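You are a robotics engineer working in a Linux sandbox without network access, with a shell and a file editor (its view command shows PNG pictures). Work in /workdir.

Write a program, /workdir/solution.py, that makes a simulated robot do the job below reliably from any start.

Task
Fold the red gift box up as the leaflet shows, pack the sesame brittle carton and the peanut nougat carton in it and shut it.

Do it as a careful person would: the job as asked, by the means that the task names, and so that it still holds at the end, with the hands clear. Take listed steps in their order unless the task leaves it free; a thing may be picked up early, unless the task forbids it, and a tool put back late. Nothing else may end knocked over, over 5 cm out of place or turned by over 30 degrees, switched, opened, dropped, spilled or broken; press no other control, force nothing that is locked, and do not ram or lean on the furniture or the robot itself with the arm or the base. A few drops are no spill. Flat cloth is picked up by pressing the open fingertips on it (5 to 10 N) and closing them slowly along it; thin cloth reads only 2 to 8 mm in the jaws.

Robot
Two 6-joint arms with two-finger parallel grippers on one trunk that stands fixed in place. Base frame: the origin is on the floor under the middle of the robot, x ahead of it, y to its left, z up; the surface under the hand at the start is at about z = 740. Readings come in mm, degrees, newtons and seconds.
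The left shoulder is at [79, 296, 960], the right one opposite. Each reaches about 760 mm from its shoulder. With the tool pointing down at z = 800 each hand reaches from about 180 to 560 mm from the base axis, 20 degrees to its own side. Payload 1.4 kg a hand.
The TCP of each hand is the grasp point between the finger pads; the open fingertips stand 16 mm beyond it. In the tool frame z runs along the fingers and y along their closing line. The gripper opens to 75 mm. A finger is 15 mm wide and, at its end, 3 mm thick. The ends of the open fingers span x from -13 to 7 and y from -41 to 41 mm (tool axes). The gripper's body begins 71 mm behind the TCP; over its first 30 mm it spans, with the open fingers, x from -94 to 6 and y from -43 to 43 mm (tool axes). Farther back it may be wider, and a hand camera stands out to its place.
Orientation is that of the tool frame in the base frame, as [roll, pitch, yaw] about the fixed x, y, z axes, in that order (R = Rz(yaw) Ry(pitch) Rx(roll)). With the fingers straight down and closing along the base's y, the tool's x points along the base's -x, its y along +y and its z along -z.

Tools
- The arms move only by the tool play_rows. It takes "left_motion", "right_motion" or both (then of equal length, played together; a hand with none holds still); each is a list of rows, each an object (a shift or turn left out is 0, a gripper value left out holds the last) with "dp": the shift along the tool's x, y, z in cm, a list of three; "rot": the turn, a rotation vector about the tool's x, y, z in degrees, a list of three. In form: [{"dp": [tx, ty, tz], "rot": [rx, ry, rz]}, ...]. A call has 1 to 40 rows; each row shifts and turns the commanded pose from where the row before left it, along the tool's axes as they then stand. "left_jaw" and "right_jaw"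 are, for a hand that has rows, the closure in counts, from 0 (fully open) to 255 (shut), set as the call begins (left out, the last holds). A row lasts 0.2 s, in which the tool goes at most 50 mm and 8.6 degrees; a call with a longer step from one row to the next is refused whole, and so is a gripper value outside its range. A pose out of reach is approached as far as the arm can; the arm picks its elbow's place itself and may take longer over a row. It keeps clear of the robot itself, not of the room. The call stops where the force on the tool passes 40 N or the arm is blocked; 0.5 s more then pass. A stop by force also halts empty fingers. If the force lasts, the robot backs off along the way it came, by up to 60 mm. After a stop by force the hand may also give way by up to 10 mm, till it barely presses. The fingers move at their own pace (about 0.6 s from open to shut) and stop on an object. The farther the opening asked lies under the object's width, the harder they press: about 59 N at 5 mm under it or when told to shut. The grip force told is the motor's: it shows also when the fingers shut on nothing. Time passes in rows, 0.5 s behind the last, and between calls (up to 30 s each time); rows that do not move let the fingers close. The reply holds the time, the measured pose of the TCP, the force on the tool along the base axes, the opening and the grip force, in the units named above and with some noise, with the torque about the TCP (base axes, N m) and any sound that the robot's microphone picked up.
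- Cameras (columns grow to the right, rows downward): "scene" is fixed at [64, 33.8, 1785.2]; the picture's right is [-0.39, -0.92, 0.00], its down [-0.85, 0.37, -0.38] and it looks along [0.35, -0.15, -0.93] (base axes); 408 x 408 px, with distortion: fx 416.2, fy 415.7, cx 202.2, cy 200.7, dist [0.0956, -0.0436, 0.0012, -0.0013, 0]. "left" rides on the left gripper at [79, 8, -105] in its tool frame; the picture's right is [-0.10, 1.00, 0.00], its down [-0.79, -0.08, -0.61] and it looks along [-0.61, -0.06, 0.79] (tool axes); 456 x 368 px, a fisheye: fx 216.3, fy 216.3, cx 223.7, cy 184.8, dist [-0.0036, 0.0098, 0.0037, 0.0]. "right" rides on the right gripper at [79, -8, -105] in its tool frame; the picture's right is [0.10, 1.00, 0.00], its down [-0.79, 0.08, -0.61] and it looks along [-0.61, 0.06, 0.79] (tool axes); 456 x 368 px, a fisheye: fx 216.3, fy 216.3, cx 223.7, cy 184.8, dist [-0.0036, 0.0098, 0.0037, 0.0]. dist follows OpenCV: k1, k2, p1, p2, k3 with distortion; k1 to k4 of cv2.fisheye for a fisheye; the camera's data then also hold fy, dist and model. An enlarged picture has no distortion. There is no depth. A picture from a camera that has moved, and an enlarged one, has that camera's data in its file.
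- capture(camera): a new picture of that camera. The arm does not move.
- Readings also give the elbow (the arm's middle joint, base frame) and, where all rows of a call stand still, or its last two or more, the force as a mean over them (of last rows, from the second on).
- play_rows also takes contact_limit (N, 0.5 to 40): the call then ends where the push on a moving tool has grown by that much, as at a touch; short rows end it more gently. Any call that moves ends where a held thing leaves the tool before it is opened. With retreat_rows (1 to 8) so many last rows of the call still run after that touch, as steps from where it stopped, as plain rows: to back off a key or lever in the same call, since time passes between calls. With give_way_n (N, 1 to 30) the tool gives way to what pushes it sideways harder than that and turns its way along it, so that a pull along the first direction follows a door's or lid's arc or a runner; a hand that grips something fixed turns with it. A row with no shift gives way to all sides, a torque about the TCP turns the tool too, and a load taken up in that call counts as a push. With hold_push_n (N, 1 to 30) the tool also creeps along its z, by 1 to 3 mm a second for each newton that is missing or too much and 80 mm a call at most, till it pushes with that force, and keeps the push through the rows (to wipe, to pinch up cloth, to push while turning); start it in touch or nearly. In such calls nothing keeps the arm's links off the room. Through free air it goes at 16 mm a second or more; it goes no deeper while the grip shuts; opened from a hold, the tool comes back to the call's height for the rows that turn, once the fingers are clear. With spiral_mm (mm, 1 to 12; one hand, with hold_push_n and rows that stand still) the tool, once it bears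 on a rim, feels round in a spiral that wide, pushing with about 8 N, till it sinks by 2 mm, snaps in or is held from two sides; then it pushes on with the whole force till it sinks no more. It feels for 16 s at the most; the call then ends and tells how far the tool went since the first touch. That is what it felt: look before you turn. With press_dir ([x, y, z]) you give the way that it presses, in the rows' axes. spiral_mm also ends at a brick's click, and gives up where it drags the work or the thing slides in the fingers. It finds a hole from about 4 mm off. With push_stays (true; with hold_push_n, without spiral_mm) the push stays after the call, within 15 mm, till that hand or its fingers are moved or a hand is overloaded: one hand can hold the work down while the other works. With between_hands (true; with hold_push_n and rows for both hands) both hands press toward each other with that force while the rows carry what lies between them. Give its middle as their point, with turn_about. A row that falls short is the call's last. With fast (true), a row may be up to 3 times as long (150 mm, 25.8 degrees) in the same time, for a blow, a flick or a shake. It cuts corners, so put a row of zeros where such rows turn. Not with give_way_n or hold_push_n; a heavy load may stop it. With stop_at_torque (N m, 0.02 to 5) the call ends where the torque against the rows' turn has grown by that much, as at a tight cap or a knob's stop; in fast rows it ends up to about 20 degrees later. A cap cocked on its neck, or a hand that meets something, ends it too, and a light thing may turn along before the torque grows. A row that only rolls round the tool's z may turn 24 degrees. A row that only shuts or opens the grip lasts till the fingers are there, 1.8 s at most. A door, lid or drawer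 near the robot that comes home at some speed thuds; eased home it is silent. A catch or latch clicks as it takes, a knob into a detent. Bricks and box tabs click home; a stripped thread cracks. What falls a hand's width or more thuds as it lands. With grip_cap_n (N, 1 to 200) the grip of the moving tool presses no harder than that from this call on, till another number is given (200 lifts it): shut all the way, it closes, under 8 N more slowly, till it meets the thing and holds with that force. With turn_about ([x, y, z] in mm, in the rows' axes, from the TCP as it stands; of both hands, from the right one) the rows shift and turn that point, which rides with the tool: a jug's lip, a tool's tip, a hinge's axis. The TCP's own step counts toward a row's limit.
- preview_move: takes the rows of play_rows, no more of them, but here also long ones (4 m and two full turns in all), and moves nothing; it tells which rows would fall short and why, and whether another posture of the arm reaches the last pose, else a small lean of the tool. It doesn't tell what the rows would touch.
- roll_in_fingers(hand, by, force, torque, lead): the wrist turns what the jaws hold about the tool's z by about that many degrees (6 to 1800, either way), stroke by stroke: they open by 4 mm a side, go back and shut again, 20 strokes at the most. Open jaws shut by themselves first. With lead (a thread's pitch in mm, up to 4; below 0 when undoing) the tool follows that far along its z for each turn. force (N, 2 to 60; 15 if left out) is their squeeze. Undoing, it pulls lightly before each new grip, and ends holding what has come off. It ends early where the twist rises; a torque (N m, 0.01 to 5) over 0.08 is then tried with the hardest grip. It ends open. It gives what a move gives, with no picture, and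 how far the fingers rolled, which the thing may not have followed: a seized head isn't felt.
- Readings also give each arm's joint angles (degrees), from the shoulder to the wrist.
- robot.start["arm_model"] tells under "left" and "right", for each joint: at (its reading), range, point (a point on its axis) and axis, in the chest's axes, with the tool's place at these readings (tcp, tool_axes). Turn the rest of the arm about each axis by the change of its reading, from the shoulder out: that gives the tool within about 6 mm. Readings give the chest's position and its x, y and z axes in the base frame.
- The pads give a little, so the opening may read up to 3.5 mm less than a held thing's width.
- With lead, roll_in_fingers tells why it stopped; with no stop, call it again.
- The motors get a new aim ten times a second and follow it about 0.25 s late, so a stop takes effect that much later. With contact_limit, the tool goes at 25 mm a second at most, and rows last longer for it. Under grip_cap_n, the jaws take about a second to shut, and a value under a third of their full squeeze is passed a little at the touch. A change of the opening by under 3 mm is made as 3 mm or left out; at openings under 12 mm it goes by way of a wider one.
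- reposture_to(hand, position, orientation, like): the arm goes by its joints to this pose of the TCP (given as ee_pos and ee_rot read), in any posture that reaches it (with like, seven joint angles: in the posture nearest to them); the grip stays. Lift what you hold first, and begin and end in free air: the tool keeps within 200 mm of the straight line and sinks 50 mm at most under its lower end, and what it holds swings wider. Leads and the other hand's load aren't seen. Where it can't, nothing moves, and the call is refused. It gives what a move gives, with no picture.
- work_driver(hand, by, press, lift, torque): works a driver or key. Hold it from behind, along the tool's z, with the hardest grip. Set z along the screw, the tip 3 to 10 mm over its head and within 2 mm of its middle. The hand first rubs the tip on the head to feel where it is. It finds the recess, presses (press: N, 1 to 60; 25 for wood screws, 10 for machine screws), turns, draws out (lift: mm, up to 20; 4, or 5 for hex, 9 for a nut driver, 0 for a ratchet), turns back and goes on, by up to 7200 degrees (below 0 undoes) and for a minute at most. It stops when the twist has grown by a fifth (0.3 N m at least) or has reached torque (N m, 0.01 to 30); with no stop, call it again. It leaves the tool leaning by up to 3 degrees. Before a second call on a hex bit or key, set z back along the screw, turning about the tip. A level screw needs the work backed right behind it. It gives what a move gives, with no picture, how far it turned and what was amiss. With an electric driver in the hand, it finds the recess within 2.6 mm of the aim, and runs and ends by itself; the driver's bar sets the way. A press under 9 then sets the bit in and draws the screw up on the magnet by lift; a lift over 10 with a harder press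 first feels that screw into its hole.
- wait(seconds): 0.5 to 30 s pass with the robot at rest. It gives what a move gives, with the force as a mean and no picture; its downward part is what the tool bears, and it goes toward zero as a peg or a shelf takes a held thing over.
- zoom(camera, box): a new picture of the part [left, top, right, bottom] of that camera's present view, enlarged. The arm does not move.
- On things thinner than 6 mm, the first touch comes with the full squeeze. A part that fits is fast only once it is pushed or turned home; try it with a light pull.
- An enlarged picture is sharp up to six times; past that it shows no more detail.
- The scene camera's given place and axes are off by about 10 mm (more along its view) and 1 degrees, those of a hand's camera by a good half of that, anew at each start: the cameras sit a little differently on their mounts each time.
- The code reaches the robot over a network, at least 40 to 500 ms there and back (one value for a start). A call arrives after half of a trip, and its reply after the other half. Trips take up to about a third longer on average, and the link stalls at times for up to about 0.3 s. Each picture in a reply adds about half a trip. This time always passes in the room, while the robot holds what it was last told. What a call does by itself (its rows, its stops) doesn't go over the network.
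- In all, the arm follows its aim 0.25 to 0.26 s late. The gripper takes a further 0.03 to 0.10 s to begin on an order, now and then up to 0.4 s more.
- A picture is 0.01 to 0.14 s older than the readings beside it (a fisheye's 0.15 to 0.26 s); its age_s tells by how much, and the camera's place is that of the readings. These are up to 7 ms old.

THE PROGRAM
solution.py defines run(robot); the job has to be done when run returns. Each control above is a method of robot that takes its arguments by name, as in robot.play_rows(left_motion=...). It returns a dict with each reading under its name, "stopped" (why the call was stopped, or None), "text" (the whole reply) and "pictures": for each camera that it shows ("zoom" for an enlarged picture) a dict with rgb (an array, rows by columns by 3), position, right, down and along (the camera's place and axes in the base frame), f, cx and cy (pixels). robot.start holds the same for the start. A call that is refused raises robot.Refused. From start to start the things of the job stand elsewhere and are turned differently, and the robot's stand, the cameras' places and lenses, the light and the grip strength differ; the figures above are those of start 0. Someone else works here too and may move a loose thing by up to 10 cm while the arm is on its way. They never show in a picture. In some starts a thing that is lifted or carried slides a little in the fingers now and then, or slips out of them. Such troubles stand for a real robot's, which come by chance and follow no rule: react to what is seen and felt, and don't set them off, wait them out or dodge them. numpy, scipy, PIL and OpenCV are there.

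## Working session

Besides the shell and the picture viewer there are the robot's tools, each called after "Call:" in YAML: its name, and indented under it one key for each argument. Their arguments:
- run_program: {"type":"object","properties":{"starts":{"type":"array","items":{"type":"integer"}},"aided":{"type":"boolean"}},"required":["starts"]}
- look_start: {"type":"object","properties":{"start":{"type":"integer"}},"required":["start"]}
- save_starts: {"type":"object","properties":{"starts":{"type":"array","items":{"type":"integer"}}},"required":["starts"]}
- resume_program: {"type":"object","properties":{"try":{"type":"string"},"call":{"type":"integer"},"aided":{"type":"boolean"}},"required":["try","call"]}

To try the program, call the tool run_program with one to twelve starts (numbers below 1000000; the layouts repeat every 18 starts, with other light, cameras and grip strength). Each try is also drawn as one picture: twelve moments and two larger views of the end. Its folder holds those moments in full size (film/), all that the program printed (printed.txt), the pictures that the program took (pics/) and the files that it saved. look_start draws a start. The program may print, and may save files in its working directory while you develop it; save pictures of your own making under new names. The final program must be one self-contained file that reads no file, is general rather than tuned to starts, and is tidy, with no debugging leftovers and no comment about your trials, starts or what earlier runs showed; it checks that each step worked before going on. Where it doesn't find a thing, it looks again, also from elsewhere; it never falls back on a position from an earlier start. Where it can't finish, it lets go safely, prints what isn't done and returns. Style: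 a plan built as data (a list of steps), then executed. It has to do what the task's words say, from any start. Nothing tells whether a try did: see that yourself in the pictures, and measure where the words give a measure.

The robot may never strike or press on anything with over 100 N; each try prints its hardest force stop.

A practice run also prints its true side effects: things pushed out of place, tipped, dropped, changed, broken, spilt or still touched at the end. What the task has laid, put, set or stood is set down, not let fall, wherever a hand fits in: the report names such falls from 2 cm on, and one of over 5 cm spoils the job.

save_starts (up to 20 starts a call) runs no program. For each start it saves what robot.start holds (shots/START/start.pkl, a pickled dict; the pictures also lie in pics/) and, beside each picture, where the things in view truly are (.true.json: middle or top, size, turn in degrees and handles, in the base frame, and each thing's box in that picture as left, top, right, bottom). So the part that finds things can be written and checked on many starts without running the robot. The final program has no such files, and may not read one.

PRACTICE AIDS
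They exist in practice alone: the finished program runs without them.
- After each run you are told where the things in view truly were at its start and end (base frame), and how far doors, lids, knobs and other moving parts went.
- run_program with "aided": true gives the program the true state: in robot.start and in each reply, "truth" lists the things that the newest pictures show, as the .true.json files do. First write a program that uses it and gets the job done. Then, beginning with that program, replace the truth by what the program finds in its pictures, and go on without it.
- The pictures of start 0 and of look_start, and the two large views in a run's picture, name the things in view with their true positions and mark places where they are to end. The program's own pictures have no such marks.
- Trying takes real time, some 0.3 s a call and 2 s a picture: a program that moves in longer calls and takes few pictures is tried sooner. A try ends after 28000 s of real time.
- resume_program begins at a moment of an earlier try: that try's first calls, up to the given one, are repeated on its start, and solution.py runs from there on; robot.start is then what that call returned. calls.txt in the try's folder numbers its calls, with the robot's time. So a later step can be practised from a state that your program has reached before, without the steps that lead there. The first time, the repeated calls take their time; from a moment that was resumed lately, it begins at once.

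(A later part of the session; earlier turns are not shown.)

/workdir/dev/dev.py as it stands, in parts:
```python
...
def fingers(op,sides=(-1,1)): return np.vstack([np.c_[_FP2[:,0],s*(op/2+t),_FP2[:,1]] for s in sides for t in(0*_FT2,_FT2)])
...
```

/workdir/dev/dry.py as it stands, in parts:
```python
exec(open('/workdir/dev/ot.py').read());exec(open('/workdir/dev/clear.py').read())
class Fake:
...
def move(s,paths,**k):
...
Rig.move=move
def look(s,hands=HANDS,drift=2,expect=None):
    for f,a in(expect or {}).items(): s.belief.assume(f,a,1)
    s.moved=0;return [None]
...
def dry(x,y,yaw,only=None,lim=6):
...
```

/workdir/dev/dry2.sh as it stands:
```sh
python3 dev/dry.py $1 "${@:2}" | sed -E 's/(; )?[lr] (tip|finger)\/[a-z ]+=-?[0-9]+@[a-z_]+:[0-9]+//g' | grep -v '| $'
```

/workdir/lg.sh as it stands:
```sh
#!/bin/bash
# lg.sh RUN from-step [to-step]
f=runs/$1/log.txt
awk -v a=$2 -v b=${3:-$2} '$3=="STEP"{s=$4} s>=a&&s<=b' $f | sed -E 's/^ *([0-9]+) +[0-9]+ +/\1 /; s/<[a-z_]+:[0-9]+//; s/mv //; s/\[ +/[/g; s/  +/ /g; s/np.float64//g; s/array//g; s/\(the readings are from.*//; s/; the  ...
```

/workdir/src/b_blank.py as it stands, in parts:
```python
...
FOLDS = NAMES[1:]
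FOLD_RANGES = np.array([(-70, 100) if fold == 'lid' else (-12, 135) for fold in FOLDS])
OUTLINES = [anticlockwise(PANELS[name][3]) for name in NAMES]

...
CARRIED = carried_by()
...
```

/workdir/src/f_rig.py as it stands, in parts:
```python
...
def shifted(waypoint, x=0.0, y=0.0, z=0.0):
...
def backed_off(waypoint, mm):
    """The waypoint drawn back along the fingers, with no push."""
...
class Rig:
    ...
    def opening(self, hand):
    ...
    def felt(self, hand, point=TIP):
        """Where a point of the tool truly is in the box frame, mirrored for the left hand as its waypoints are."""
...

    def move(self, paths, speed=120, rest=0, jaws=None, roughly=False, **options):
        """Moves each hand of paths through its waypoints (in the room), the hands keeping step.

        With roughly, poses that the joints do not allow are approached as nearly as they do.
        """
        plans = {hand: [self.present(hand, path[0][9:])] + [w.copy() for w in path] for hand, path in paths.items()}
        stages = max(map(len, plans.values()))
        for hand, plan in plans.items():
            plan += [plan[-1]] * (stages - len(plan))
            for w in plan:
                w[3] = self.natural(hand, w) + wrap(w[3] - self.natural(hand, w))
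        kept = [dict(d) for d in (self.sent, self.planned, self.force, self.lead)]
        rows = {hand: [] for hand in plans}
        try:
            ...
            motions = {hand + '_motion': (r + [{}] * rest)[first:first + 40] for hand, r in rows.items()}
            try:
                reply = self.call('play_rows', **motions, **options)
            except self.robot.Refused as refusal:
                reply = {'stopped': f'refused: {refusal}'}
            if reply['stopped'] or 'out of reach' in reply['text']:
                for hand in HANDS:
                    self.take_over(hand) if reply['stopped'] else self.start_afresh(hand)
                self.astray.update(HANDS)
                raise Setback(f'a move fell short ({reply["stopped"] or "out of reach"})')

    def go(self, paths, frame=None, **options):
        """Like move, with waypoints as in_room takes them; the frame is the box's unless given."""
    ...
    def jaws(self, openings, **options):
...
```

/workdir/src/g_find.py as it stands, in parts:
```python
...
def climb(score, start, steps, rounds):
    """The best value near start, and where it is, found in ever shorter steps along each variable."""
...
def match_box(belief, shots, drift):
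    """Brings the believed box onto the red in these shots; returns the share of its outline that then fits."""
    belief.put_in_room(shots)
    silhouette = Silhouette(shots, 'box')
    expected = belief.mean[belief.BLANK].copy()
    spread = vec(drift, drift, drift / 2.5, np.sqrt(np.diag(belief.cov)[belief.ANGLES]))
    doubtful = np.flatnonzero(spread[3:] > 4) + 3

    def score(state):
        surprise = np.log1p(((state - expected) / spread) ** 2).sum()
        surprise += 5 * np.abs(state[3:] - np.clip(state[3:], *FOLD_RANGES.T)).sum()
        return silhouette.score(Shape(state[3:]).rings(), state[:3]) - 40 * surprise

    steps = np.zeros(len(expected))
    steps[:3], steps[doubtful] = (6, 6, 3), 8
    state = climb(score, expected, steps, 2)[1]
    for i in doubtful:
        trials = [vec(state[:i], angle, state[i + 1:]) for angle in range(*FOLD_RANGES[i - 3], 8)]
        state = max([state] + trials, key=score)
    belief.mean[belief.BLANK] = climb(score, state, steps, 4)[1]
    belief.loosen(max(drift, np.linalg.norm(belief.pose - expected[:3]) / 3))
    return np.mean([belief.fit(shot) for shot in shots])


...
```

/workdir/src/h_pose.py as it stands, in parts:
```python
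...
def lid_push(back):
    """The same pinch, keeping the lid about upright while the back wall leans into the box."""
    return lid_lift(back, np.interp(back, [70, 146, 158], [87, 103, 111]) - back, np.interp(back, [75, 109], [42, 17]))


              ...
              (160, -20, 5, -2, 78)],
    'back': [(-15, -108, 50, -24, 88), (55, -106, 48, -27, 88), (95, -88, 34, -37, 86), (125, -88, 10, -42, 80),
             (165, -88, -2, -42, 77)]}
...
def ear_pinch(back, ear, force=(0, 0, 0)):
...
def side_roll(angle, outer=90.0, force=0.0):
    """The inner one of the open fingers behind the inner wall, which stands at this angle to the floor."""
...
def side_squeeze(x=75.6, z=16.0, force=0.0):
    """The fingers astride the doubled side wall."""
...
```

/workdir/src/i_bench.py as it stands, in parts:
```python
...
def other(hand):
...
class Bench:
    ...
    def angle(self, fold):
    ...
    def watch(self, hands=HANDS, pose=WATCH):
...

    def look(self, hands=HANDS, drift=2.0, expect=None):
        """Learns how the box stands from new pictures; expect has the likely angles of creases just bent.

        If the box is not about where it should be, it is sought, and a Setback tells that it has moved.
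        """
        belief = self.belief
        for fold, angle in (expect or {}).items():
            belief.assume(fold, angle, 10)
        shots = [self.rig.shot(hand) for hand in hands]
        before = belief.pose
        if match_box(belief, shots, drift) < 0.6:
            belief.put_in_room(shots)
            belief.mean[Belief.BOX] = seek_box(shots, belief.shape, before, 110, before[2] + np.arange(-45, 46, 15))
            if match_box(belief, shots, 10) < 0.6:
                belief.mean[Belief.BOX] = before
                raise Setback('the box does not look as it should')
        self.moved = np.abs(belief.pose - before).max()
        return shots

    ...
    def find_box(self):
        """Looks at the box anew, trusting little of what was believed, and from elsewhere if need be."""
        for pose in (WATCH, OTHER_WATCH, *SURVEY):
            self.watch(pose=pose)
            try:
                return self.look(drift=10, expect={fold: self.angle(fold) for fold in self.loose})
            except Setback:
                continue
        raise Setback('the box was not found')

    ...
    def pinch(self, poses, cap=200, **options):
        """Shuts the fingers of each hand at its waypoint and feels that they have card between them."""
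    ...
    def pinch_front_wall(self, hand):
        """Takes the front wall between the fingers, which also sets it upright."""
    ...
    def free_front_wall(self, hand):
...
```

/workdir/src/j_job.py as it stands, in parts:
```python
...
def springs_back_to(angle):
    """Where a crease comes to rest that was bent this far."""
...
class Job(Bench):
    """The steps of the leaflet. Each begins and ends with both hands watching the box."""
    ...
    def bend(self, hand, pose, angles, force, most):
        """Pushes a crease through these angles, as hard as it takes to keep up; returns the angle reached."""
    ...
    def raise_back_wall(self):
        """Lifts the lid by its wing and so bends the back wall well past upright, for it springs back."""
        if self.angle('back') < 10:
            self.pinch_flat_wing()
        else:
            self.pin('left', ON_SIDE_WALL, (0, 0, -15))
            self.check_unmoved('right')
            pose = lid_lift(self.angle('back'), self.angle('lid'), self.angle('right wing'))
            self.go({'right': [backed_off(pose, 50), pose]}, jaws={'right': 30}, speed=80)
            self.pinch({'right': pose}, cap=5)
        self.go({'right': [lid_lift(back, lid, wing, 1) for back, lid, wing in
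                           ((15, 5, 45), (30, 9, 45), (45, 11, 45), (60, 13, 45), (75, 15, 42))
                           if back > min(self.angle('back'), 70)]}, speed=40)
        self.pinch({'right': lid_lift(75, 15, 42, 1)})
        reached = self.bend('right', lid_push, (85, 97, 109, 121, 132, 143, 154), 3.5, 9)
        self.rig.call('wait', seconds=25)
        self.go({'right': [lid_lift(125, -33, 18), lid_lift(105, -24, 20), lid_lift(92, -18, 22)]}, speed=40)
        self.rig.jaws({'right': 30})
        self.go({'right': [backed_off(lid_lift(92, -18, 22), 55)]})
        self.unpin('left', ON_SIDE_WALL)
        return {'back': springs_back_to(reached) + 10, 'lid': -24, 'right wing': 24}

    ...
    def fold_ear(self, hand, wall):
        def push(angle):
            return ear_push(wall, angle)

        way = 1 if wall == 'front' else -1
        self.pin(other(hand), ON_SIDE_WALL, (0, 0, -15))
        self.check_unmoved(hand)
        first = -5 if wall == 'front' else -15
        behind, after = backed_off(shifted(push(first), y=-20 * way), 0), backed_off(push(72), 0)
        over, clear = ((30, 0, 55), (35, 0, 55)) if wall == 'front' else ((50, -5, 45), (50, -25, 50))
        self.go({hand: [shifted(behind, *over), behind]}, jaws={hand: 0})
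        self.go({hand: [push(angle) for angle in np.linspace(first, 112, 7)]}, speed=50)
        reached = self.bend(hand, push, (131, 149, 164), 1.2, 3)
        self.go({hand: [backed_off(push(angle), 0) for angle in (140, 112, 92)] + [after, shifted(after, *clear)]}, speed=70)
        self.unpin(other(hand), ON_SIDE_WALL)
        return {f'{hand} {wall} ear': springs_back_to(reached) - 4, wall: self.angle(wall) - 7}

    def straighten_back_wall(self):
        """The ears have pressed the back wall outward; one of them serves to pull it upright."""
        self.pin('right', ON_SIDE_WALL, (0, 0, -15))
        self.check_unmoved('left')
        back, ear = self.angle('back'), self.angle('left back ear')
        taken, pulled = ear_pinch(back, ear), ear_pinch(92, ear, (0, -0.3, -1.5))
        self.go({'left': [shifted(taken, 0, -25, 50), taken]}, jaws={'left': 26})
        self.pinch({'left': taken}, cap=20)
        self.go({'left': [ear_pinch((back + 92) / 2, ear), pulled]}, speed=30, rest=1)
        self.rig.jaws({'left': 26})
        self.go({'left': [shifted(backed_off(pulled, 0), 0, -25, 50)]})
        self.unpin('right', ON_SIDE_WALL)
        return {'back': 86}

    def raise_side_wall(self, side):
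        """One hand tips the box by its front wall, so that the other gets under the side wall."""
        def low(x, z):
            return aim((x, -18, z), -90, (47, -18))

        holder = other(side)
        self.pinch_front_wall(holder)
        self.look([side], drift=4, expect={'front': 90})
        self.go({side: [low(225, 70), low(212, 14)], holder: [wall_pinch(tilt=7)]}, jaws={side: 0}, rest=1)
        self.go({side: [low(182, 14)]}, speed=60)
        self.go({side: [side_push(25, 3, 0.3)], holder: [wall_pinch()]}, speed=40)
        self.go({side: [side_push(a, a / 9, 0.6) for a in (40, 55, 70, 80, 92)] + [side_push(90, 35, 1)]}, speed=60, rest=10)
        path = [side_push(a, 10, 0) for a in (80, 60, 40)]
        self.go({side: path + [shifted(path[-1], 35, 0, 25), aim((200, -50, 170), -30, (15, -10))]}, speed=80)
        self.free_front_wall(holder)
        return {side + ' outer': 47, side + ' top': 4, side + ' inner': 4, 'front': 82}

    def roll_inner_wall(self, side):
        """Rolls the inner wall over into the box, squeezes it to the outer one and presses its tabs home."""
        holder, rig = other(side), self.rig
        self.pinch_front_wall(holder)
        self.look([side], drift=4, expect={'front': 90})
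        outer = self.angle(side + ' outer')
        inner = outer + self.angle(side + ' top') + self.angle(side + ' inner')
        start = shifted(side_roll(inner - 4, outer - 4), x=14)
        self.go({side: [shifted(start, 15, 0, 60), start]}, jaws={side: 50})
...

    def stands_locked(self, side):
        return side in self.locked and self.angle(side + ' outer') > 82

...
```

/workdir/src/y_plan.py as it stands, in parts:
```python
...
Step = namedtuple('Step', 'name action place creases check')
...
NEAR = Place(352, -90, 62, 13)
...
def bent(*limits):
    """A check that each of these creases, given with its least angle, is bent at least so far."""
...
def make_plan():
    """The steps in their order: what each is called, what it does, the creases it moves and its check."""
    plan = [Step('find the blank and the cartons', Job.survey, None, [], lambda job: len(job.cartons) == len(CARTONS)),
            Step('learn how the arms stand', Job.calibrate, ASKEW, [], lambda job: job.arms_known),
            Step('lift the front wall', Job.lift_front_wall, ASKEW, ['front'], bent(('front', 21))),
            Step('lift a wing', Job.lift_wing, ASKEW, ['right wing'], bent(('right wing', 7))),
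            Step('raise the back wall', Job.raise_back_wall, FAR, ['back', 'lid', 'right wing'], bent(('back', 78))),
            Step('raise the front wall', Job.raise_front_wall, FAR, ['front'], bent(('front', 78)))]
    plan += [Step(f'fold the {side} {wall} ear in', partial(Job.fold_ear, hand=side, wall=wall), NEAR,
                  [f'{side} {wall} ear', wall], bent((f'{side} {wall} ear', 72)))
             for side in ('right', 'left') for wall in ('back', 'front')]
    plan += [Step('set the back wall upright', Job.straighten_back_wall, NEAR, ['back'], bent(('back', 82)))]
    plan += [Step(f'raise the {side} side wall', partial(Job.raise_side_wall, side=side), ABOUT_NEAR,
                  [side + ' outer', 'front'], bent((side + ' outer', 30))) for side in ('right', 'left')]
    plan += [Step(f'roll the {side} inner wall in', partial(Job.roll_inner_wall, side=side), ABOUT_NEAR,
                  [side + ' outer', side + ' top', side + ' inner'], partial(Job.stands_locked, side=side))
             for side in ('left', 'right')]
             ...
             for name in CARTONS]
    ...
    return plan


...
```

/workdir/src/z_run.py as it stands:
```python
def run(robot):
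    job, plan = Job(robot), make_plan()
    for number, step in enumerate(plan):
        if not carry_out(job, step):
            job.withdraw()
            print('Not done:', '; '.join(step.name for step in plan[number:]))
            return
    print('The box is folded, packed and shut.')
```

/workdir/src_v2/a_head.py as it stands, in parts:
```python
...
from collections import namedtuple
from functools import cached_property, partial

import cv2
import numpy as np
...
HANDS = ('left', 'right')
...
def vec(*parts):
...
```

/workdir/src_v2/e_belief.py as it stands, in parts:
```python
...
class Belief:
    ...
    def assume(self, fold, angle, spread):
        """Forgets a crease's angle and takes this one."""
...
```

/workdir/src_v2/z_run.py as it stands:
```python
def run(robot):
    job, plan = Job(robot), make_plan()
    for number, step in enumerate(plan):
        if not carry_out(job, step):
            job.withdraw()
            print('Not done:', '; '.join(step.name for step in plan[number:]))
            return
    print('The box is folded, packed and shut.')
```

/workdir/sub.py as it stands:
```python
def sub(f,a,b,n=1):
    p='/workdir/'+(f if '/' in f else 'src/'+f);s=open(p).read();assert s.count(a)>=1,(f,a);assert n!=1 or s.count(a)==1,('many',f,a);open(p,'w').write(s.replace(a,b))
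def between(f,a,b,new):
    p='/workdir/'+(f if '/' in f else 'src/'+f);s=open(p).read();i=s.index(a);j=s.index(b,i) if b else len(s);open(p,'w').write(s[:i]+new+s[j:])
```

```bash
cd /workdir; cat > /tmp/e3.py <<'EOF'
import sys;sys.path.insert(0,'/workdir')
from sub import *
sub('b_blank.py',"FOLD_RANGES = np.array([(-70, 100) if fold == 'lid' else (-12, 135) for fold in FOLDS])\n",
"""FOLD_RANGES = np.array([{'lid': (-70, 100), 'ear': (-35, 110), 'outer': (-12, 94), 'top': (-8, 96)}.get(fold.split()[-1], (-12, 110))
                        for fold in FOLDS])
""")
sub('g_find.py',"""    belief.mean[belief.BLANK] = climb(score, state, steps, 4)[1]
""","""    for pair in combinations(np.flatnonzero(spread[3:] > 15), 2):
        if CARRIED[pair[1] + 1, pair[0]]:
            trials = np.tile(state, (100, 1))
            trials[:, np.add(pair, 3)] = list(product(*(np.linspace(*FOLD_RANGES[i], 10) for i in pair)))
            state = max((climb(score, trial, steps * (spread > 15), 2) for trial in [state] + sorted(trials, key=score)[-3:]),
                        key=lambda found: found[0])[1]
    belief.mean[belief.BLANK] = climb(score, state, steps, 4)[1]
""")
sub('a_head.py',"from functools import cached_property, partial\n","from functools import cached_property, partial\nfrom itertools import combinations, product\n")
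sub('i_bench.py',"def look(self, hands=HANDS, drift=2.0, expect=None):","def look(self, hands=HANDS, drift=2.0, expect=None, spread=10):")
sub('i_bench.py',"belief.assume(fold, angle, 10)","belief.assume(fold, angle, spread)")
sub('i_bench.py',"expect={fold: self.angle(fold) for fold in self.loose})","expect={fold: self.angle(fold) for fold in self.loose}, spread=25)")
sub('dev/dry.py',"def look(s,hands=HANDS,drift=2,expect=None):","def look(s,hands=HANDS,drift=2,expect=None,spread=1):")
sub('j_job.py',"(85, 97, 109, 121, 132, 143, 154), 3.5, 9)","(85, 97, 109, 121, 132, 143, 153, 161), 3.5, 12)")
sub('j_job.py',"return {'back': springs_back_to(reached) + 10, 'lid': -24, 'right wing': 24}",
 "ears = min(0, 1.4 * (143 - reached))\n        return {'back': springs_back_to(reached) + 3, 'lid': -20, 'right wing': 23, 'left back ear': ears, 'right back ear': ears}")
sub('h_pose.py',"np.interp(back, [70, 146, 158], [87, 103, 111])","np.interp(back, [70, 146, 163], [87, 103, 116])")
sub('j_job.py',"first = -5 if wall == 'front' else -15","first = -5 if wall == 'front' else -25")
sub('h_pose.py',"'back': [(-15, -108, 50, -24, 88),","'back': [(-25, -108, 50, -24, 88),")
between('j_job.py',"    def straighten_back_wall","    def raise_side_wall","")
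between('j_job.py',"    def roll_inner_wall","    def stands_locked",'''    def straighten_back_wall(self, hand):
        """Pulls the back wall upright by its ear, which else stands too high for the side wall to go over it."""
        back, ear = self.angle('back'), self.angle(hand + ' back ear')
        taken, pulled = ear_pinch(back, ear), ear_pinch(92, ear, (0, -0.3, -1.5))
        self.go({hand: [shifted(taken, 0, -25, 50), taken]}, jaws={hand: 26})
        self.pinch({hand: taken}, cap=20)
        self.go({hand: [ear_pinch((back + 92) / 2, ear), pulled]}, speed=30, rest=1, may_slide=True)
        self.rig.jaws({hand: 26})
        self.go({hand: [shifted(backed_off(pulled, 0), 0, -25, 50)]})
        self.watch([hand])
        self.look([hand], expect={'back': 88})

    def press_tabs_home(self, side, grip):
        """Holds the doubled side wall lightly and draws the fingers down it; returns whether the tabs clicked."""
        rig = self.rig
        for closure in range(3):
            self.go({side: [side_squeeze(force=3)]}, jaws={side: closure}, grip_cap_n=200, speed=30, rest=4, may_slide=True)
            if rig.opening(side) < 6.7 and rig.reading[side + '_grip_force'] > 30:
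                break
        for force in (4, *grip + vec(5, 8, 11, 14)):
            self.go({side: [side_squeeze(force=force)]}, jaws={side: 0}, grip_cap_n=grip, speed=30, rest=3, may_slide=True)
            if 'click' in rig.reading['text'] or rig.felt(side)[2] < 9:
                break
        clicked = 'click' in rig.reading['text']
        here = side_squeeze(z=rig.felt(side)[2])
        self.go({side: [here]}, may_slide=True)
        self.go({side: [here]}, jaws={side: 24 if clicked else 16}, rest=4, grip_cap_n=200)
        return clicked

    def roll_inner_wall(self, side):
        """Rolls the inner wall over into the box, squeezes it to the outer one and presses its tabs home."""
        holder = other(side)
        self.pinch_front_wall(holder)
        self.look([side], drift=4, expect={'front': 90})
        outer = self.angle(side + ' outer')
        inner = outer + self.angle(side + ' top') + self.angle(side + ' inner')
        if self.angle('back') < 85 and inner < 90 and not self.locked:
            self.straighten_back_wall(side)
        start = shifted(side_roll(inner - 4, outer - 4), x=14)
        self.go({side: [shifted(start, 15, 0, 60), start]}, jaws={side: 50})
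        self.go({side: [side_roll(a, min(90, a - inner + outer - 2), 0.8)
                        for a in np.linspace(inner + 2, max(120, inner + 10), 4)]}, speed=60, rest=1)
        self.bend(side, side_roll, [a for a in (140, 160, 180, 200, 218) if a > min(inner + 10, 210)], 1.2, 5)
        self.go({side: [side_squeeze(68, 26, 2), side_squeeze(68, 16, 3)]}, jaws={side: 26}, speed=40, may_slide=True)
        for grip in (7, 10, 13):
            if self.press_tabs_home(side, grip):
                self.locked.add(side)
                break
            self.go({side: [side_squeeze(z=21, force=-3)]}, speed=30, may_slide=True)
        self.go({side: [shifted(side_squeeze(z=95), y=-20)]}, jaws={side: 24 if side in self.locked else 40}, may_slide=True)
        self.free_front_wall(holder)
        angles = (90, 90, 90) if side in self.locked else (52, 35, 65)
        return {'front': 89, **{f'{side} {part}': angle for part, angle in zip(('outer', 'top', 'inner'), angles)}}

''')
sub('y_plan.py',"    plan += [Step('set the back wall upright', Job.straighten_back_wall, NEAR, ['back'], bent(('back', 82)))]\n","")
sub('y_plan.py',"['back', 'lid', 'right wing'], bent(('back', 78))","['back', 'lid', 'right wing'], bent(('back', 83))")
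sub('f_rig.py',"def move(self, paths, speed=120, rest=0, jaws=None, roughly=False, **options):","def move(self, paths, speed=120, rest=0, jaws=None, roughly=False, may_slide=False, **options):")
sub('f_rig.py',"""as nearly as they do.
""","""as nearly as they do.
        With may_slide, the move goes on to its last waypoints if the card comes out of the fingers.
""")
sub('f_rig.py',"""                self.astray.update(HANDS)
""","""                self.astray.update(HANDS)
                if may_slide and 'left the tool' in (reply['stopped'] or ''):
                    return self.move({hand: path[-1:] for hand, path in paths.items()}, speed, rest, **options)
""")
EOF
python3 /tmp/e3.py; bash dev/dry2.sh 312,0,0/390,0,0 "raise the back" ear roll 2>&1 | cut -c1-330
```

```text
=== box 312.0 0.0 0.0
fold the right front ear in 119 | ; r plate/right wing=3@fold_ear:1596
roll the left inner wall in 138 | ; hands=3@free_front_wall:1448(j5-j5)
roll the right inner wall in 92 | ; hands=3@free_front_wall:1448(j5-j5); r plate/right wing=3@press_tabs_home:1635
=== box 390.0 0.0 0.0
raise the back wall 217 | ; l 70-LAG=-0@pin:1482
fold the right front ear in 119 | ; r plate/right wing=3@fold_ear:1596
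roll the left inner wall in 138 | ; hands=3@free_front_wall:1448(j5-j5)
roll the right inner wall in 92 | ; hands=3@free_front_wall:1448(j5-j5); r plate/right wing=3@press_tabs_home:1635
```

```bash
cd /workdir; python3 build.py dev --peek press_tabs_home,pack,fold_wings,fold_tuck,enter_wings,shut_lid
```

```text
(no output)
```

Call:
run_program:
  starts: [14,0,1]
  aided: true

```text
start 14: the program ran to its end; ended at 816 s after 412 calls; force stops 1, the hardest at 40 N; side effects: none; picture: runs/069_start14/film.png
truly, at the start (base frame, mm): red gift box middle [423.0, 9.0, 741.0], turned -83.0 degrees; sesame brittle carton middle [407.0, 272.0, 749.0], turned 161.0 degrees; red gift box inside top [427.0, 9.0, 742.0], turned -83.0 degrees; peanut nougat carton middle [515.0, 231.0, 749.0], turned -90.0 degrees; price ticket middle [436.0, -440.0, 768.0], turned -90.0 degrees; ticket rest middle [435.0, -440.0, 749.0], turned -90.0 degrees; catch cup middle [385.0, -549.0, 757.0], turned -82.0 degrees; wheel housing middle [515.0, -540.0, 783.0], turned -96.0 degrees; red gift box left inner wall middle [403.0, 177.0, 741.0], turned to 0.0 degrees (shut 90.0, open 0.0); red gift box left wall top middle [406.0, 147.0, 741.0], turned to 0.0 degrees (shut 90.0, open 0.0); red gift box left front ear middle [331.0, 98.0, 741.0], turned to -0.0 degrees (shut 90.0, open 0.0); red gift box left outer wall middle [410.0, 116.0, 741.0], turned to -0.0 degrees (shut 90.0, open 0.0); green lead middle [422.0, 440.0, 742.0]; dispenser stand middle [483.0, -680.0, 790.0], turned -90.0 degrees; red gift box left back ear middle [491.0, 117.0, 741.0], turned to 0.0 degrees (shut 90.0, open 0.0); red gift box front wall middle [342.0, -1.0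, 741.0], turned to 0.0 degrees (shut 90.0, open 0.0)
truly, at the end (base frame, mm): red gift box middle [322.0, -9.0, 741.0], turned -88.0 degrees; sesame brittle carton middle [411.0, 321.0, 749.0], turned -180.0 degrees; red gift box inside top [326.0, -9.0, 742.0], turned -88.0 degrees; peanut nougat carton middle [551.0, 267.0, 749.0], turned -30.0 degrees; red gift box right inner wall middle [328.0, -152.0, 805.0], turned to 1.2 degrees (shut 90.0, open 0.0); red gift box left inner wall middle [315.0, 153.0, 778.0], turned to 1.1 degrees (shut 90.0, open 0.0); red gift box right wall top middle [327.0, -131.0, 782.0], turned to 4.7 degrees (shut 90.0, open 0.0); red gift box left wall top middle [316.0, 125.0, 764.0], turned to 3.2 degrees (shut 90.0, open 0.0); red gift box right lid wing middle [399.0, -95.0, 851.0], turned to 22.9 degrees (shut 90.0, open 0.0); red gift box left lid wing middle [399.0, 86.0, 847.0], turned to 0.2 degrees (shut 90.0, open 0.0); red gift box left front ear middle [287.0, 68.0, 770.0], turned to 84.0 degrees (shut 90.0, open 0.0); red gift box right front ear middle [294.0, -88.0, 770.0], turned to 83.9 degrees (shut 90.0, open 0.0); red gift box right outer wall middle [326.0, -108.0, 761.0], turned to 42.8 degrees (shut 90.0, open 0.0); red gift box left outer wall middle [317.0, 96.0, 752.0], turned to 22.6 degrees (shut 90.0, open 0.0); red gift box left back ear middle [351.0, 72.0, 770.0], turned to 81.7 degrees (shut 90.0, open 0.0); red gift box right back ear middle [358.0, -86.0, 770.0], turned to 83.5 degrees (shut 90.0, open 0.0)
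truly, parts that move: red gift box left inner wall turns from 90 (shut) to 0 (open) degrees: 0 at the start, -0.2 to 13.1 on the way, 1.1 at the end; red gift box left wall top turns from 90 (shut) to 0 (open) degrees: 0 at the start, -0.5 to 15.4 on the way, 3.2 at the end; red gift box left front ear turns from 90 (shut) to 0 (open) degrees: -0 at the start, -6.7 to 163.1 on the way, 84 at the end; red gift box left outer wall turns from 90 (shut) to 0 (open) degrees: -0 at the start, -0.1 to 90.5 on the way, 22.6 at the end; red gift box left back ear turns from 90 (shut) to 0 (open) degrees: 0 at the start, -44.6 to 160.4 on the way, 81.7 at the end; red gift box front wall turns from 90 (shut) to 0 (open) degrees: 0 at the start, 0 to 144.2 on the way, 86.6 at the end; red gift box right front ear turns from 90 (shut) to 0 (open) degrees: -0 at the start, -6.7 to 161 on the way, 83.9 at the end; red gift box right inner wall turns from 90 (shut) to 0 (open) degrees: 0 at the start, 0 to 13.6 on the way, 1.2 at the end
FAILED step 12 t=816 real=1030 again 2 | lift a wing: a move fell short (stopped in row 1 (right hand): the force on the tool passed its limit at 40 N  | again 3 | roll the left inner wall in: the box does not look as it should | again 12 | roll the left inner wall in: a move fell short (out of reach) | while letting go: a move fell short (out of reach) | again 12 | roll the left inner wall in: a move fell short (out of reach) | again 12 | roll the left inner wall in: a move fell short (out of reach)

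start 0: the program ran to its end; ended at 789 s after 365 calls; force stops 1, the hardest at 40 N; side effects: none; picture: runs/069_start0/film.png
truly, at the start (base frame, mm): red gift box middle [400.0, -45.0, 741.0], turned -127.0 degrees; sesame brittle carton middle [547.0, 163.0, 749.0], turned -32.0 degrees; red gift box inside top [404.0, -48.0, 742.0], turned -127.0 degrees; peanut nougat carton middle [327.0, 317.0, 749.0], turned -29.0 degrees; price ticket middle [386.0, -440.0, 768.0], turned -90.0 degrees; catch cup middle [335.0, -548.0, 757.0], turned -82.0 degrees; wheel housing middle [465.0, -540.0, 783.0], turned -96.0 degrees; ticket rest middle [385.0, -440.0, 749.0], turned -90.0 degrees; red gift box left front ear middle [395.0, 83.0, 741.0], turned to -0.0 degrees (shut 90.0, open 0.0); dispenser stand middle [433.0, -680.0, 790.0], turned -90.0 degrees; green lead middle [372.0, 440.0, 742.0]; red gift box front wall middle [335.0, 4.0, 741.0], turned to 0.0 degrees (shut 90.0, open 0.0); red gift box left inner wall middle [502.0, 91.0, 741.0], turned to 0.0 degrees (shut 90.0, open 0.0); red gift box left wall top middle [483.0, 66.0, 741.0], turned to 0.0 degrees (shut 90.0, open 0.0); red gift box left outer wall middle [465.0, 41.0, 741.0], turned to -0.0 degrees (shut 90.0, open 0.0); green round plug middle [492.0, 418.0, 746.0], turned -90.0 degrees
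truly, at the end (base frame, mm): red gift box middle [320.0, 0.0, 741.0], turned -89.0 degrees; sesame brittle carton middle [578.0, 221.0, 749.0], turned -29.0 degrees; red gift box inside top [324.0, 0.0, 742.0], turned -89.0 degrees; peanut nougat carton middle [327.0, 317.0, 749.0], turned -29.0 degrees; red gift box right inner wall middle [322.0, -141.0, 807.0], turned to 1.2 degrees (shut 90.0, open 0.0); red gift box left inner wall middle [317.0, 162.0, 778.0], turned to 1.1 degrees (shut 90.0, open 0.0); red gift box right wall top middle [322.0, -121.0, 783.0], turned to 4.6 degrees (shut 90.0, open 0.0); red gift box right lid wing middle [394.0, -89.0, 851.0], turned to 21.1 degrees (shut 90.0, open 0.0); red gift box left wall top middle [318.0, 135.0, 764.0], turned to 3.9 degrees (shut 90.0, open 0.0); red gift box left lid wing middle [398.0, 93.0, 847.0], turned to 0.0 degrees (shut 90.0, open 0.0); red gift box left front ear middle [287.0, 78.0, 770.0], turned to 84.7 degrees (shut 90.0, open 0.0); red gift box right front ear middle [289.0, -78.0, 770.0], turned to 85.4 degrees (shut 90.0, open 0.0); red gift box right outer wall middle [321.0, -99.0, 761.0], turned to 44.2 degrees (shut 90.0, open 0.0); red gift box left outer wall middle [318.0, 106.0, 752.0], turned to 22.2 degrees (shut 90.0, open 0.0); red gift box right back ear middle [353.0, -77.0, 770.0], turned to 86.1 degrees (shut 90.0, open 0.0); red gift box left back ear middle [350.0, 80.0, 770.0], turned to 81.8 degrees (shut 90.0, open 0.0)
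truly, parts that move: red gift box left front ear turns from 90 (shut) to 0 (open) degrees: -0 at the start, -6.4 to 160.9 on the way, 84.7 at the end; red gift box front wall turns from 90 (shut) to 0 (open) degrees: 0 at the start, 0 to 143.9 on the way, 86.4 at the end; red gift box left inner wall turns from 90 (shut) to 0 (open) degrees: 0 at the start, 0 to 13.5 on the way, 1.1 at the end; red gift box left wall top turns from 90 (shut) to 0 (open) degrees: 0 at the start, -0.5 to 16.1 on the way, 3.9 at the end; red gift box left outer wall turns from 90 (shut) to 0 (open) degrees: -0 at the start, -0.3 to 90.5 on the way, 22.2 at the end; red gift box right inner wall turns from 90 (shut) to 0 (open) degrees: 0 at the start, 0 to 13.5 on the way, 1.2 at the end; red gift box right wall top turns from 90 (shut) to 0 (open) degrees: 0 at the start, -0.2 to 16.6 on the way, 4.6 at the end; red gift box right outer wall turns from 90 (shut) to 0 (open) degrees: -0 at the start, -0.1 to 90.5 on the way, 44.2 at the end
FAILED step 12 t=788 real=981 roll the left inner wall in: the box does not look as it should | again 12 | roll the left inner wall in: a move fell short (stopped in row 18 (left hand): the force on the tool passed it | while letting go: a move fell short (out of reach) | again 12 | roll the left inner wall in: a move fell short (out of reach) | again 12 | roll the left inner wall in: a move fell short (out of reach)

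start 1: the program ran to its end; ended at 413 s after 201 calls; force stops 1, the hardest at 40 N; side effects: none; picture: runs/069_start1/film.png
truly, at the start (base frame, mm): red gift box middle [292.0, -57.0, 741.0], turned -81.0 degrees; sesame brittle carton middle [280.0, 253.0, 749.0], turned -171.0 degrees; red gift box inside top [296.0, -56.0, 742.0], turned -81.0 degrees; peanut nougat carton middle [453.0, 182.0, 749.0], turned -118.0 degrees; green round plug middle [392.0, 368.0, 746.0], turned -90.0 degrees; red gift box front wall middle [211.0, -70.0, 741.0], turned to 0.0 degrees (shut 90.0, open 0.0); red gift box left inner wall middle [265.0, 110.0, 741.0], turned to 0.0 degrees (shut 90.0, open 0.0); red gift box left back ear middle [356.0, 54.0, 741.0], turned to 0.0 degrees (shut 90.0, open 0.0); red gift box left lid wing middle [440.0, 60.0, 741.0], turned to 0.0 degrees (shut 90.0, open 0.0); red gift box right outer wall middle [309.0, -163.0, 741.0], turned to -0.0 degrees (shut 90.0, open 0.0); red gift box right front ear middle [228.0, -168.0, 741.0], turned to -0.0 degrees (shut 90.0, open 0.0); red gift box back wall middle [373.0, -44.0, 741.0], turned to -0.0 degrees (shut 90.0, open 0.0); green flat plug middle [391.0, 412.0, 745.0], turned -90.0 degrees; red gift box left wall top middle [270.0, 80.0, 741.0], turned to 0.0 degrees (shut 90.0, open 0.0); red gift box left outer wall middle [275.0, 49.0, 741.0], turned to -0.0 degrees (shut 90.0, open 0.0); red gift box left front ear middle [196.0, 28.0, 741.0], turned to -0.0 degrees (shut 90.0, open 0.0)
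truly, at the end (base frame, mm): red gift box middle [335.0, -18.0, 741.0], turned -127.0 degrees; sesame brittle carton middle [280.0, 253.0, 749.0], turned -171.0 degrees; red gift box inside top [338.0, -21.0, 742.0], turned -127.0 degrees; peanut nougat carton middle [401.0, 271.0, 749.0], turned 60.0 degrees; red gift box left front ear middle [331.0, 109.0, 749.0], turned to 0.1 degrees (shut 90.0, open 0.0); red gift box right inner wall middle [233.0, -154.0, 741.0], turned to -0.0 degrees (shut 90.0, open 0.0); red gift box right wall top middle [252.0, -129.0, 741.0], turned to 0.0 degrees (shut 90.0, open 0.0); red gift box right outer wall middle [270.0, -104.0, 741.0], turned to 0.1 degrees (shut 90.0, open 0.0); red gift box right back ear middle [340.0, -146.0, 741.0], turned to 0.3 degrees (shut 90.0, open 0.0); red gift box left wall top middle [418.0, 93.0, 741.0], turned to 0.5 degrees (shut 90.0, open 0.0); red gift box left outer wall middle [399.0, 68.0, 741.0], turned to -0.0 degrees (shut 90.0, open 0.0); red gift box left inner wall middle [437.0, 117.0, 741.0], turned to 0.4 degrees (shut 90.0, open 0.0); red gift box right front ear middle [211.0, -50.0, 749.0], turned to 0.1 degrees (shut 90.0, open 0.0); red gift box front wall middle [270.0, 30.0, 749.0], turned to 17.1 degrees (shut 90.0, open 0.0); red gift box right lid wing middle [412.0, -191.0, 743.0], turned to 5.7 degrees (shut 90.0, open 0.0); red gift box back wall middle [401.0, -68.0, 741.0], turned to -0.1 degrees (shut 90.0, open 0.0)
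truly, parts that move: red gift box front wall turns from 90 (shut) to 0 (open) degrees: 0 at the start, 0 to 52.9 on the way, 17.1 at the end; red gift box left inner wall turns from 90 (shut) to 0 (open) degrees: 0 at the start, 0 to 0.4 on the way, 0.4 at the end; red gift box left back ear turns from 90 (shut) to 0 (open) degrees: 0 at the start, 0 to 1.4 on the way, 1.2 at the end; red gift box left lid wing turns from 90 (shut) to 0 (open) degrees: 0 at the start, 0 to 1.2 on the way, 1.2 at the end; red gift box right outer wall turns from 90 (shut) to 0 (open) degrees: -0 at the start, -0 to 0.2 on the way, 0.1 at the end; red gift box right front ear turns from 90 (shut) to 0 (open) degrees: -0 at the start, -0 to 0.1 on the way, 0.1 at the end; red gift box back wall turns from 90 (shut) to 0 (open) degrees: -0 at the start, -0.2 to -0 on the way, -0.1 at the end; red gift box left wall top turns from 90 (shut) to 0 (open) degrees: 0 at the start, 0 to 0.6 on the way, 0.5 at the end
FAILED step 3 t=412 real=435 again 3 | again 3 | lift a wing: a move fell short (stopped in row 8 (right hand): the force on the tool passed its limit at 40 N  | again 3
```

```bash
cd /workdir; W=200 ./lg.sh 069_start0 12 | head -24 | sed -E 's/roll_inner_wall/R/'; echo; W=200 ./lg.sh 069_start1 2 3 | grep -E "prise|look|!!" | head -50
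```

```text
297 STEP 12 roll the left inner wall in
298 pinch_front_wall:1442 r[46 -53 100] d[5 -5 -2] F[1 1 0] o39.6 
299 pinch_front_wall:1443 r[46 -53 37] d[2 -3 0] F[1 0 1] o39.6 
300 pinch:1434 r[46 -54 37] d[3 -3 -2] F[1 1 0] o1.6 g59 
301 look R:1652 l 0.89 [344.3 -0.3 269.9] (331 -2 -90) back=78/78 lid=-22 lo=47/46 lt=-3/4* li=8/1* lfe=82/87 lbe=84 ro=46/46 rt=0/5 ri=4/1 rfe=84/87 rw=22/21
302 straighten_back_wall:1623 l[-79 31 39] d[-2 -1 -1] F[-2 -2 1] o25.8 
303 pinch:1434 l[-79 31 39] d[1 2 0] F[0 -2 0] o1.2 g31 
304 straighten_back_wall:1625 l[-79 23 33] d[1 2 3] F[0 2 2] o1.2 g31 
305 straighten_back_wall:1626 l[-79 23 33] d[-3 -3 0] F[0 2 0] o26.4 
306 straighten_back_wall:1627 l[-79 -2 83] d[1 2 4] F[0 1 -2] o26.4 
307 watch:1172 l[-150 -40 150] d[0 2 3] F[1 0 -2] o74.8 
308 look straighten_back_wall:1629 l 0.33 [339.8 26.7 270.7] (331 -1 -90) lid=-22 lo=47 lt=-8/4* li=-12/1* lfe=82/85 lbe=84 ro=46/46 rt=1/5 ri=6/1 rfe=84/87 rw=22/21
308 look straighten_back_wall:1629 l 0.40 [338.1 27.2 271.9] (331 -1 -90) lid=-22 lo=47 lt=-8/4* li=-12/1* lfe=82/85 lbe=84 ro=46/46 rt=1/5 ri=6/1 rfe=84/87 rw=22/21
308 !! roll the left inner wall in: the box does not look as it should
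309 withdraw:1241 r[47 -49 37] d[3 -3 -2] F[-1 2 0] o21.6 
310 withdraw:1245 r[71 -49 81] d[1 -1 1] F[0 -1 -1] o21.6 
311 withdraw:1246 r[71 -49 160] d[3 -1 1] F[0 0 -2] o21.6 
312 watch:1172 l[-150 -40 150] d[0 3 4] F[0 0 -1] o74.8 r[150 -40 150] d[1 0 4] F[-1 0 1] o74.8 
314 look find_box:1206 lr 0.95 [344.8 -0.5 270. ] (331 -1 -90) lid=-22 lo=22/21 lt=2/4 lfe=82/85 lbe=84/82 ro=46/46 rt=-0/5 ri=6/1* rfe=83/85 rw=21/21
314 !! again roll the left inner wall in
315 pinch_front_wall:1442 r[46 -54 100] d[4 -5 -1] F[2 -2 0] o39.6 
316 pinch_front_wall:1443 r[46 -54 37] d[2 -4 -1] F[-1 1 1] o39.6 
317 pinch:1434 r[46 -54 37] d[2 -4 -1] F[1 -1 1] o1.6 g59 
318 look R:1652 l 0.93 [338.4 0.7 270.1] (325 -1 -90) front=87/90 lid=-22 lo=22 lt=2/4 li=3/1 lfe=82/85 lbe=84 ro=46/45 rt=-0/5 ri=6/1* rfe=83/87 rw=21/21

115 prise:1504 l[-219 -149 190] d[0 0 -2] F[-1 1 1] o74.8 
116 prise:1505 r[-29 -86 51] d[0 0 -2] F[4 1 0] o67.5 
117 look check_unmoved:1197 r 0.99 [330.6 4.4 234.8] (345 3 -126) 
118 prise:1509 r[-29 -86 9] d[2 0 -1] F[-2 0 0] o67.5 
119 prise:1510 r[-29 -86 2] d[3 -2 -4] F[0 2 20] o67.3 
120 prise:1511 r[-29 -86 2] d[4 -2 -4] F[1 0 19] o57.0 g6 
121 prise:1517 r[-29 -80 8] d[3 -7 -4] F[1 -1 15] o54.0 g6 
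122 prise:1517 r[-29 -77 14] d[3 -8 -3] F[1 -2 18] o52.5 g18 
123 prise:1517 r[-29 -72 19] d[3 -8 -3] F[1 -4 17] o52.4 g10 
124 prise:1517 r[-29 -68 24] d[3 -7 -4] F[3 -5 18] o52.4 g10 
125 prise:1518 r[-29 -75 32] d[3 -4 -4] F[0 -1 8] o74.2 
126 prise:1519 r[-29 -90 91] d[-1 -1 0] F[5 1 0] o75.0 
129 look lr 0.99 [344.6 -10.4 234.3] (360 -11 -126) front=21/22
131 look arrange:1397 lr 0.98 [344.6 -10.1 234.3] (360 -11 -126) front=21/22
134 look drag:1424 lr 0.96 [344.9 -9.9 234.6] (360 -11 -126) front=22/22
141 look arrange:1402 lr 0.96 [330.5 0.4 233.1] (346 -1 -127) front=20/17
143 prise:1504 l[-215 -155 190] d[0 -1 -3] F[2 -1 -1] o75.0 
144 prise:1505 r[98 178 53] d[1 0 -1] F[3 -2 1] o58.9 
145 look check_unmoved:1197 r 1.00 [330.4 -0.3 233.1] (346 -1 -127) front=20
146 prise:1509 r[98 178 11] d[3 -2 -2] F[-1 -1 2] o58.9 
147 prise:1510 r[98 178 4] d[4 -4 -1] F[0 0 17] o58.9 
148 prise:1511 r[98 178 4] d[4 -3 -1] F[2 -1 18] o45.4 g10 
149 prise:1517 r[91 178 8] d[10 -4 -1] F[4 0 16] o45.4 g9 
150 prise:1517 r[90 178 12] d[8 -3 -1] F[3 -1 15] o45.4 g9 
151 prise:1517 r[87 178 16] d[6 -3 -2] F[4 -1 14] o45.4 g9 
152 prise:1518 r[101 178 23] d[7 -2 0] F[-2 -1 6] o74.7 
153 prise:1519 r[107 178 93] d[1 -1 0] F[-4 1 -1] o75.0 
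157 look lr 0.99 [329.3 -2.3 232.5] (345 -3 -128) front=18/17 rw=6/8
157 !! again lift a wing
159 prise:1504 l[-213 -157 190] d[0 -1 -2] F[2 -2 -1] o75.0 
160 prise:1505 r[98 178 53] d[3 -1 1] F[3 0 0] o58.9 
161 look check_unmoved:1197 r 0.99 [329.7 -2.5 232.5] (345 -3 -128) front=18 rw=7/8
162 prise:1509 r[98 178 11] d[3 -2 0] F[-1 1 2] o58.9 
163 prise:1510 r[98 178 4] d[4 -4 -1] F[-2 -1 17] o58.9 
164 prise:1511 r[98 178 4] d[5 -3 -1] F[1 -1 17] o46.4 g7 
165 prise:1517 r[91 178 8] d[10 -4 -2] F[4 -1 16] o46.2 g6 
166 prise:1517 r[89 178 13] d[8 -3 -2] F[4 0 15] o46.0 g6 
167 prise:1518 r[103 178 18] d[7 2 0] F[-3 0 6] o74.8 
168 prise:1519 r[107 178 93] d[2 -1 -1] F[-3 1 0] o75.0 
172 look lr 0.99 [326.9 -6.9 232.4] (342 -8 -128) front=17/17 rw=4/6
172 !! again lift a wing
174 prise:1504 l[-213 -157 190] d[1 0 -3] F[0 0 -1] o75.0 
175 prise:1505 r[98 178 53] d[3 0 -1] F[3 0 1] o58.9 
176 look check_unmoved:1197 r 0.99 [326.7 -7.3 232.3] (342 -8 -128) front=17 rw=5/6
177 prise:1509 r[98 178 11] d[4 -1 -1] F[-1 0 1] o58.9 
178 prise:1510 r[98 178 4] d[4 -3 -1] F[-1 -1 17] o58.9 
179 prise:1511 r[98 178 4] d[3 3 3] F[1 0 2] o41.5 stopped in row 8 (right hand): the force on the tool passed its limit at 40 N 
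179 !! lift a wing: a move fell short (stopped in row 8 (right hand): the force on the tool passed its limit at 40 N 
187 look find_box:1206 lr 0.99 [324.5 -12.3 233.1] (341 -12 -127) front=17/17 rw=4/6
187 !! again lift a wing
```

```bash
cd /workdir; ls runs/069_start0/pics | tail -150 | grep png | tr '\n' ' ' | cut -c1-900; grep -n "" runs/069_start0/calls.txt | sed -n '299,309p' | cut -c1-150
```

```text
074_right.png 080_left.png 082_left.png 096_left.png 103_left.png 106_left.png 108_left.png 111_left.png 114_right.png 117_right.png 119_right.png 122_right.png 125_left.png 126_right.png 130_right.png 143_left.png 144_right.png 149_right.png 162_left.png 163_right.png 164_left.png 165_right.png 167_left.png 168_right.png 175_left.png 176_right.png 180_right.png 211_left.png 212_right.png 216_right.png 227_left.png 228_right.png 229_left.png 230_right.png 232_left.png 233_right.png 240_left.png 241_right.png 242_left.png 243_right.png 245_left.png 246_right.png 252_left.png 253_right.png 257_right.png 267_left.png 268_right.png 271_right.png 281_left.png 282_right.png 285_left.png 295_left.png 296_right.png 299_left.png 309_left.png 310_right.png 314_right.png 325_left.png 326_right.png 330_left.png 341_left.png 342_right.png 346_left.png 354_left.png 359_left.png 360_right.png 364_left.
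299:299 669.4 s play_rows
300:300 671.4 s play_rows
301:301 671.7 s capture
302:302 676.7 s play_rows
303:303 679.9 s play_rows
304:304 681.9 s play_rows
305:305 684.0 s play_rows
306:306 685.5 s play_rows
307:307 689.7 s play_rows
308:308 690.0 s capture
309:309 692.7 s play_rows
```

```bash
cd /workdir; python3 mont.py 3 1 runs/069_start0/pics/{346_left,354_left,359_left}.png
```

```text
(no output)
```

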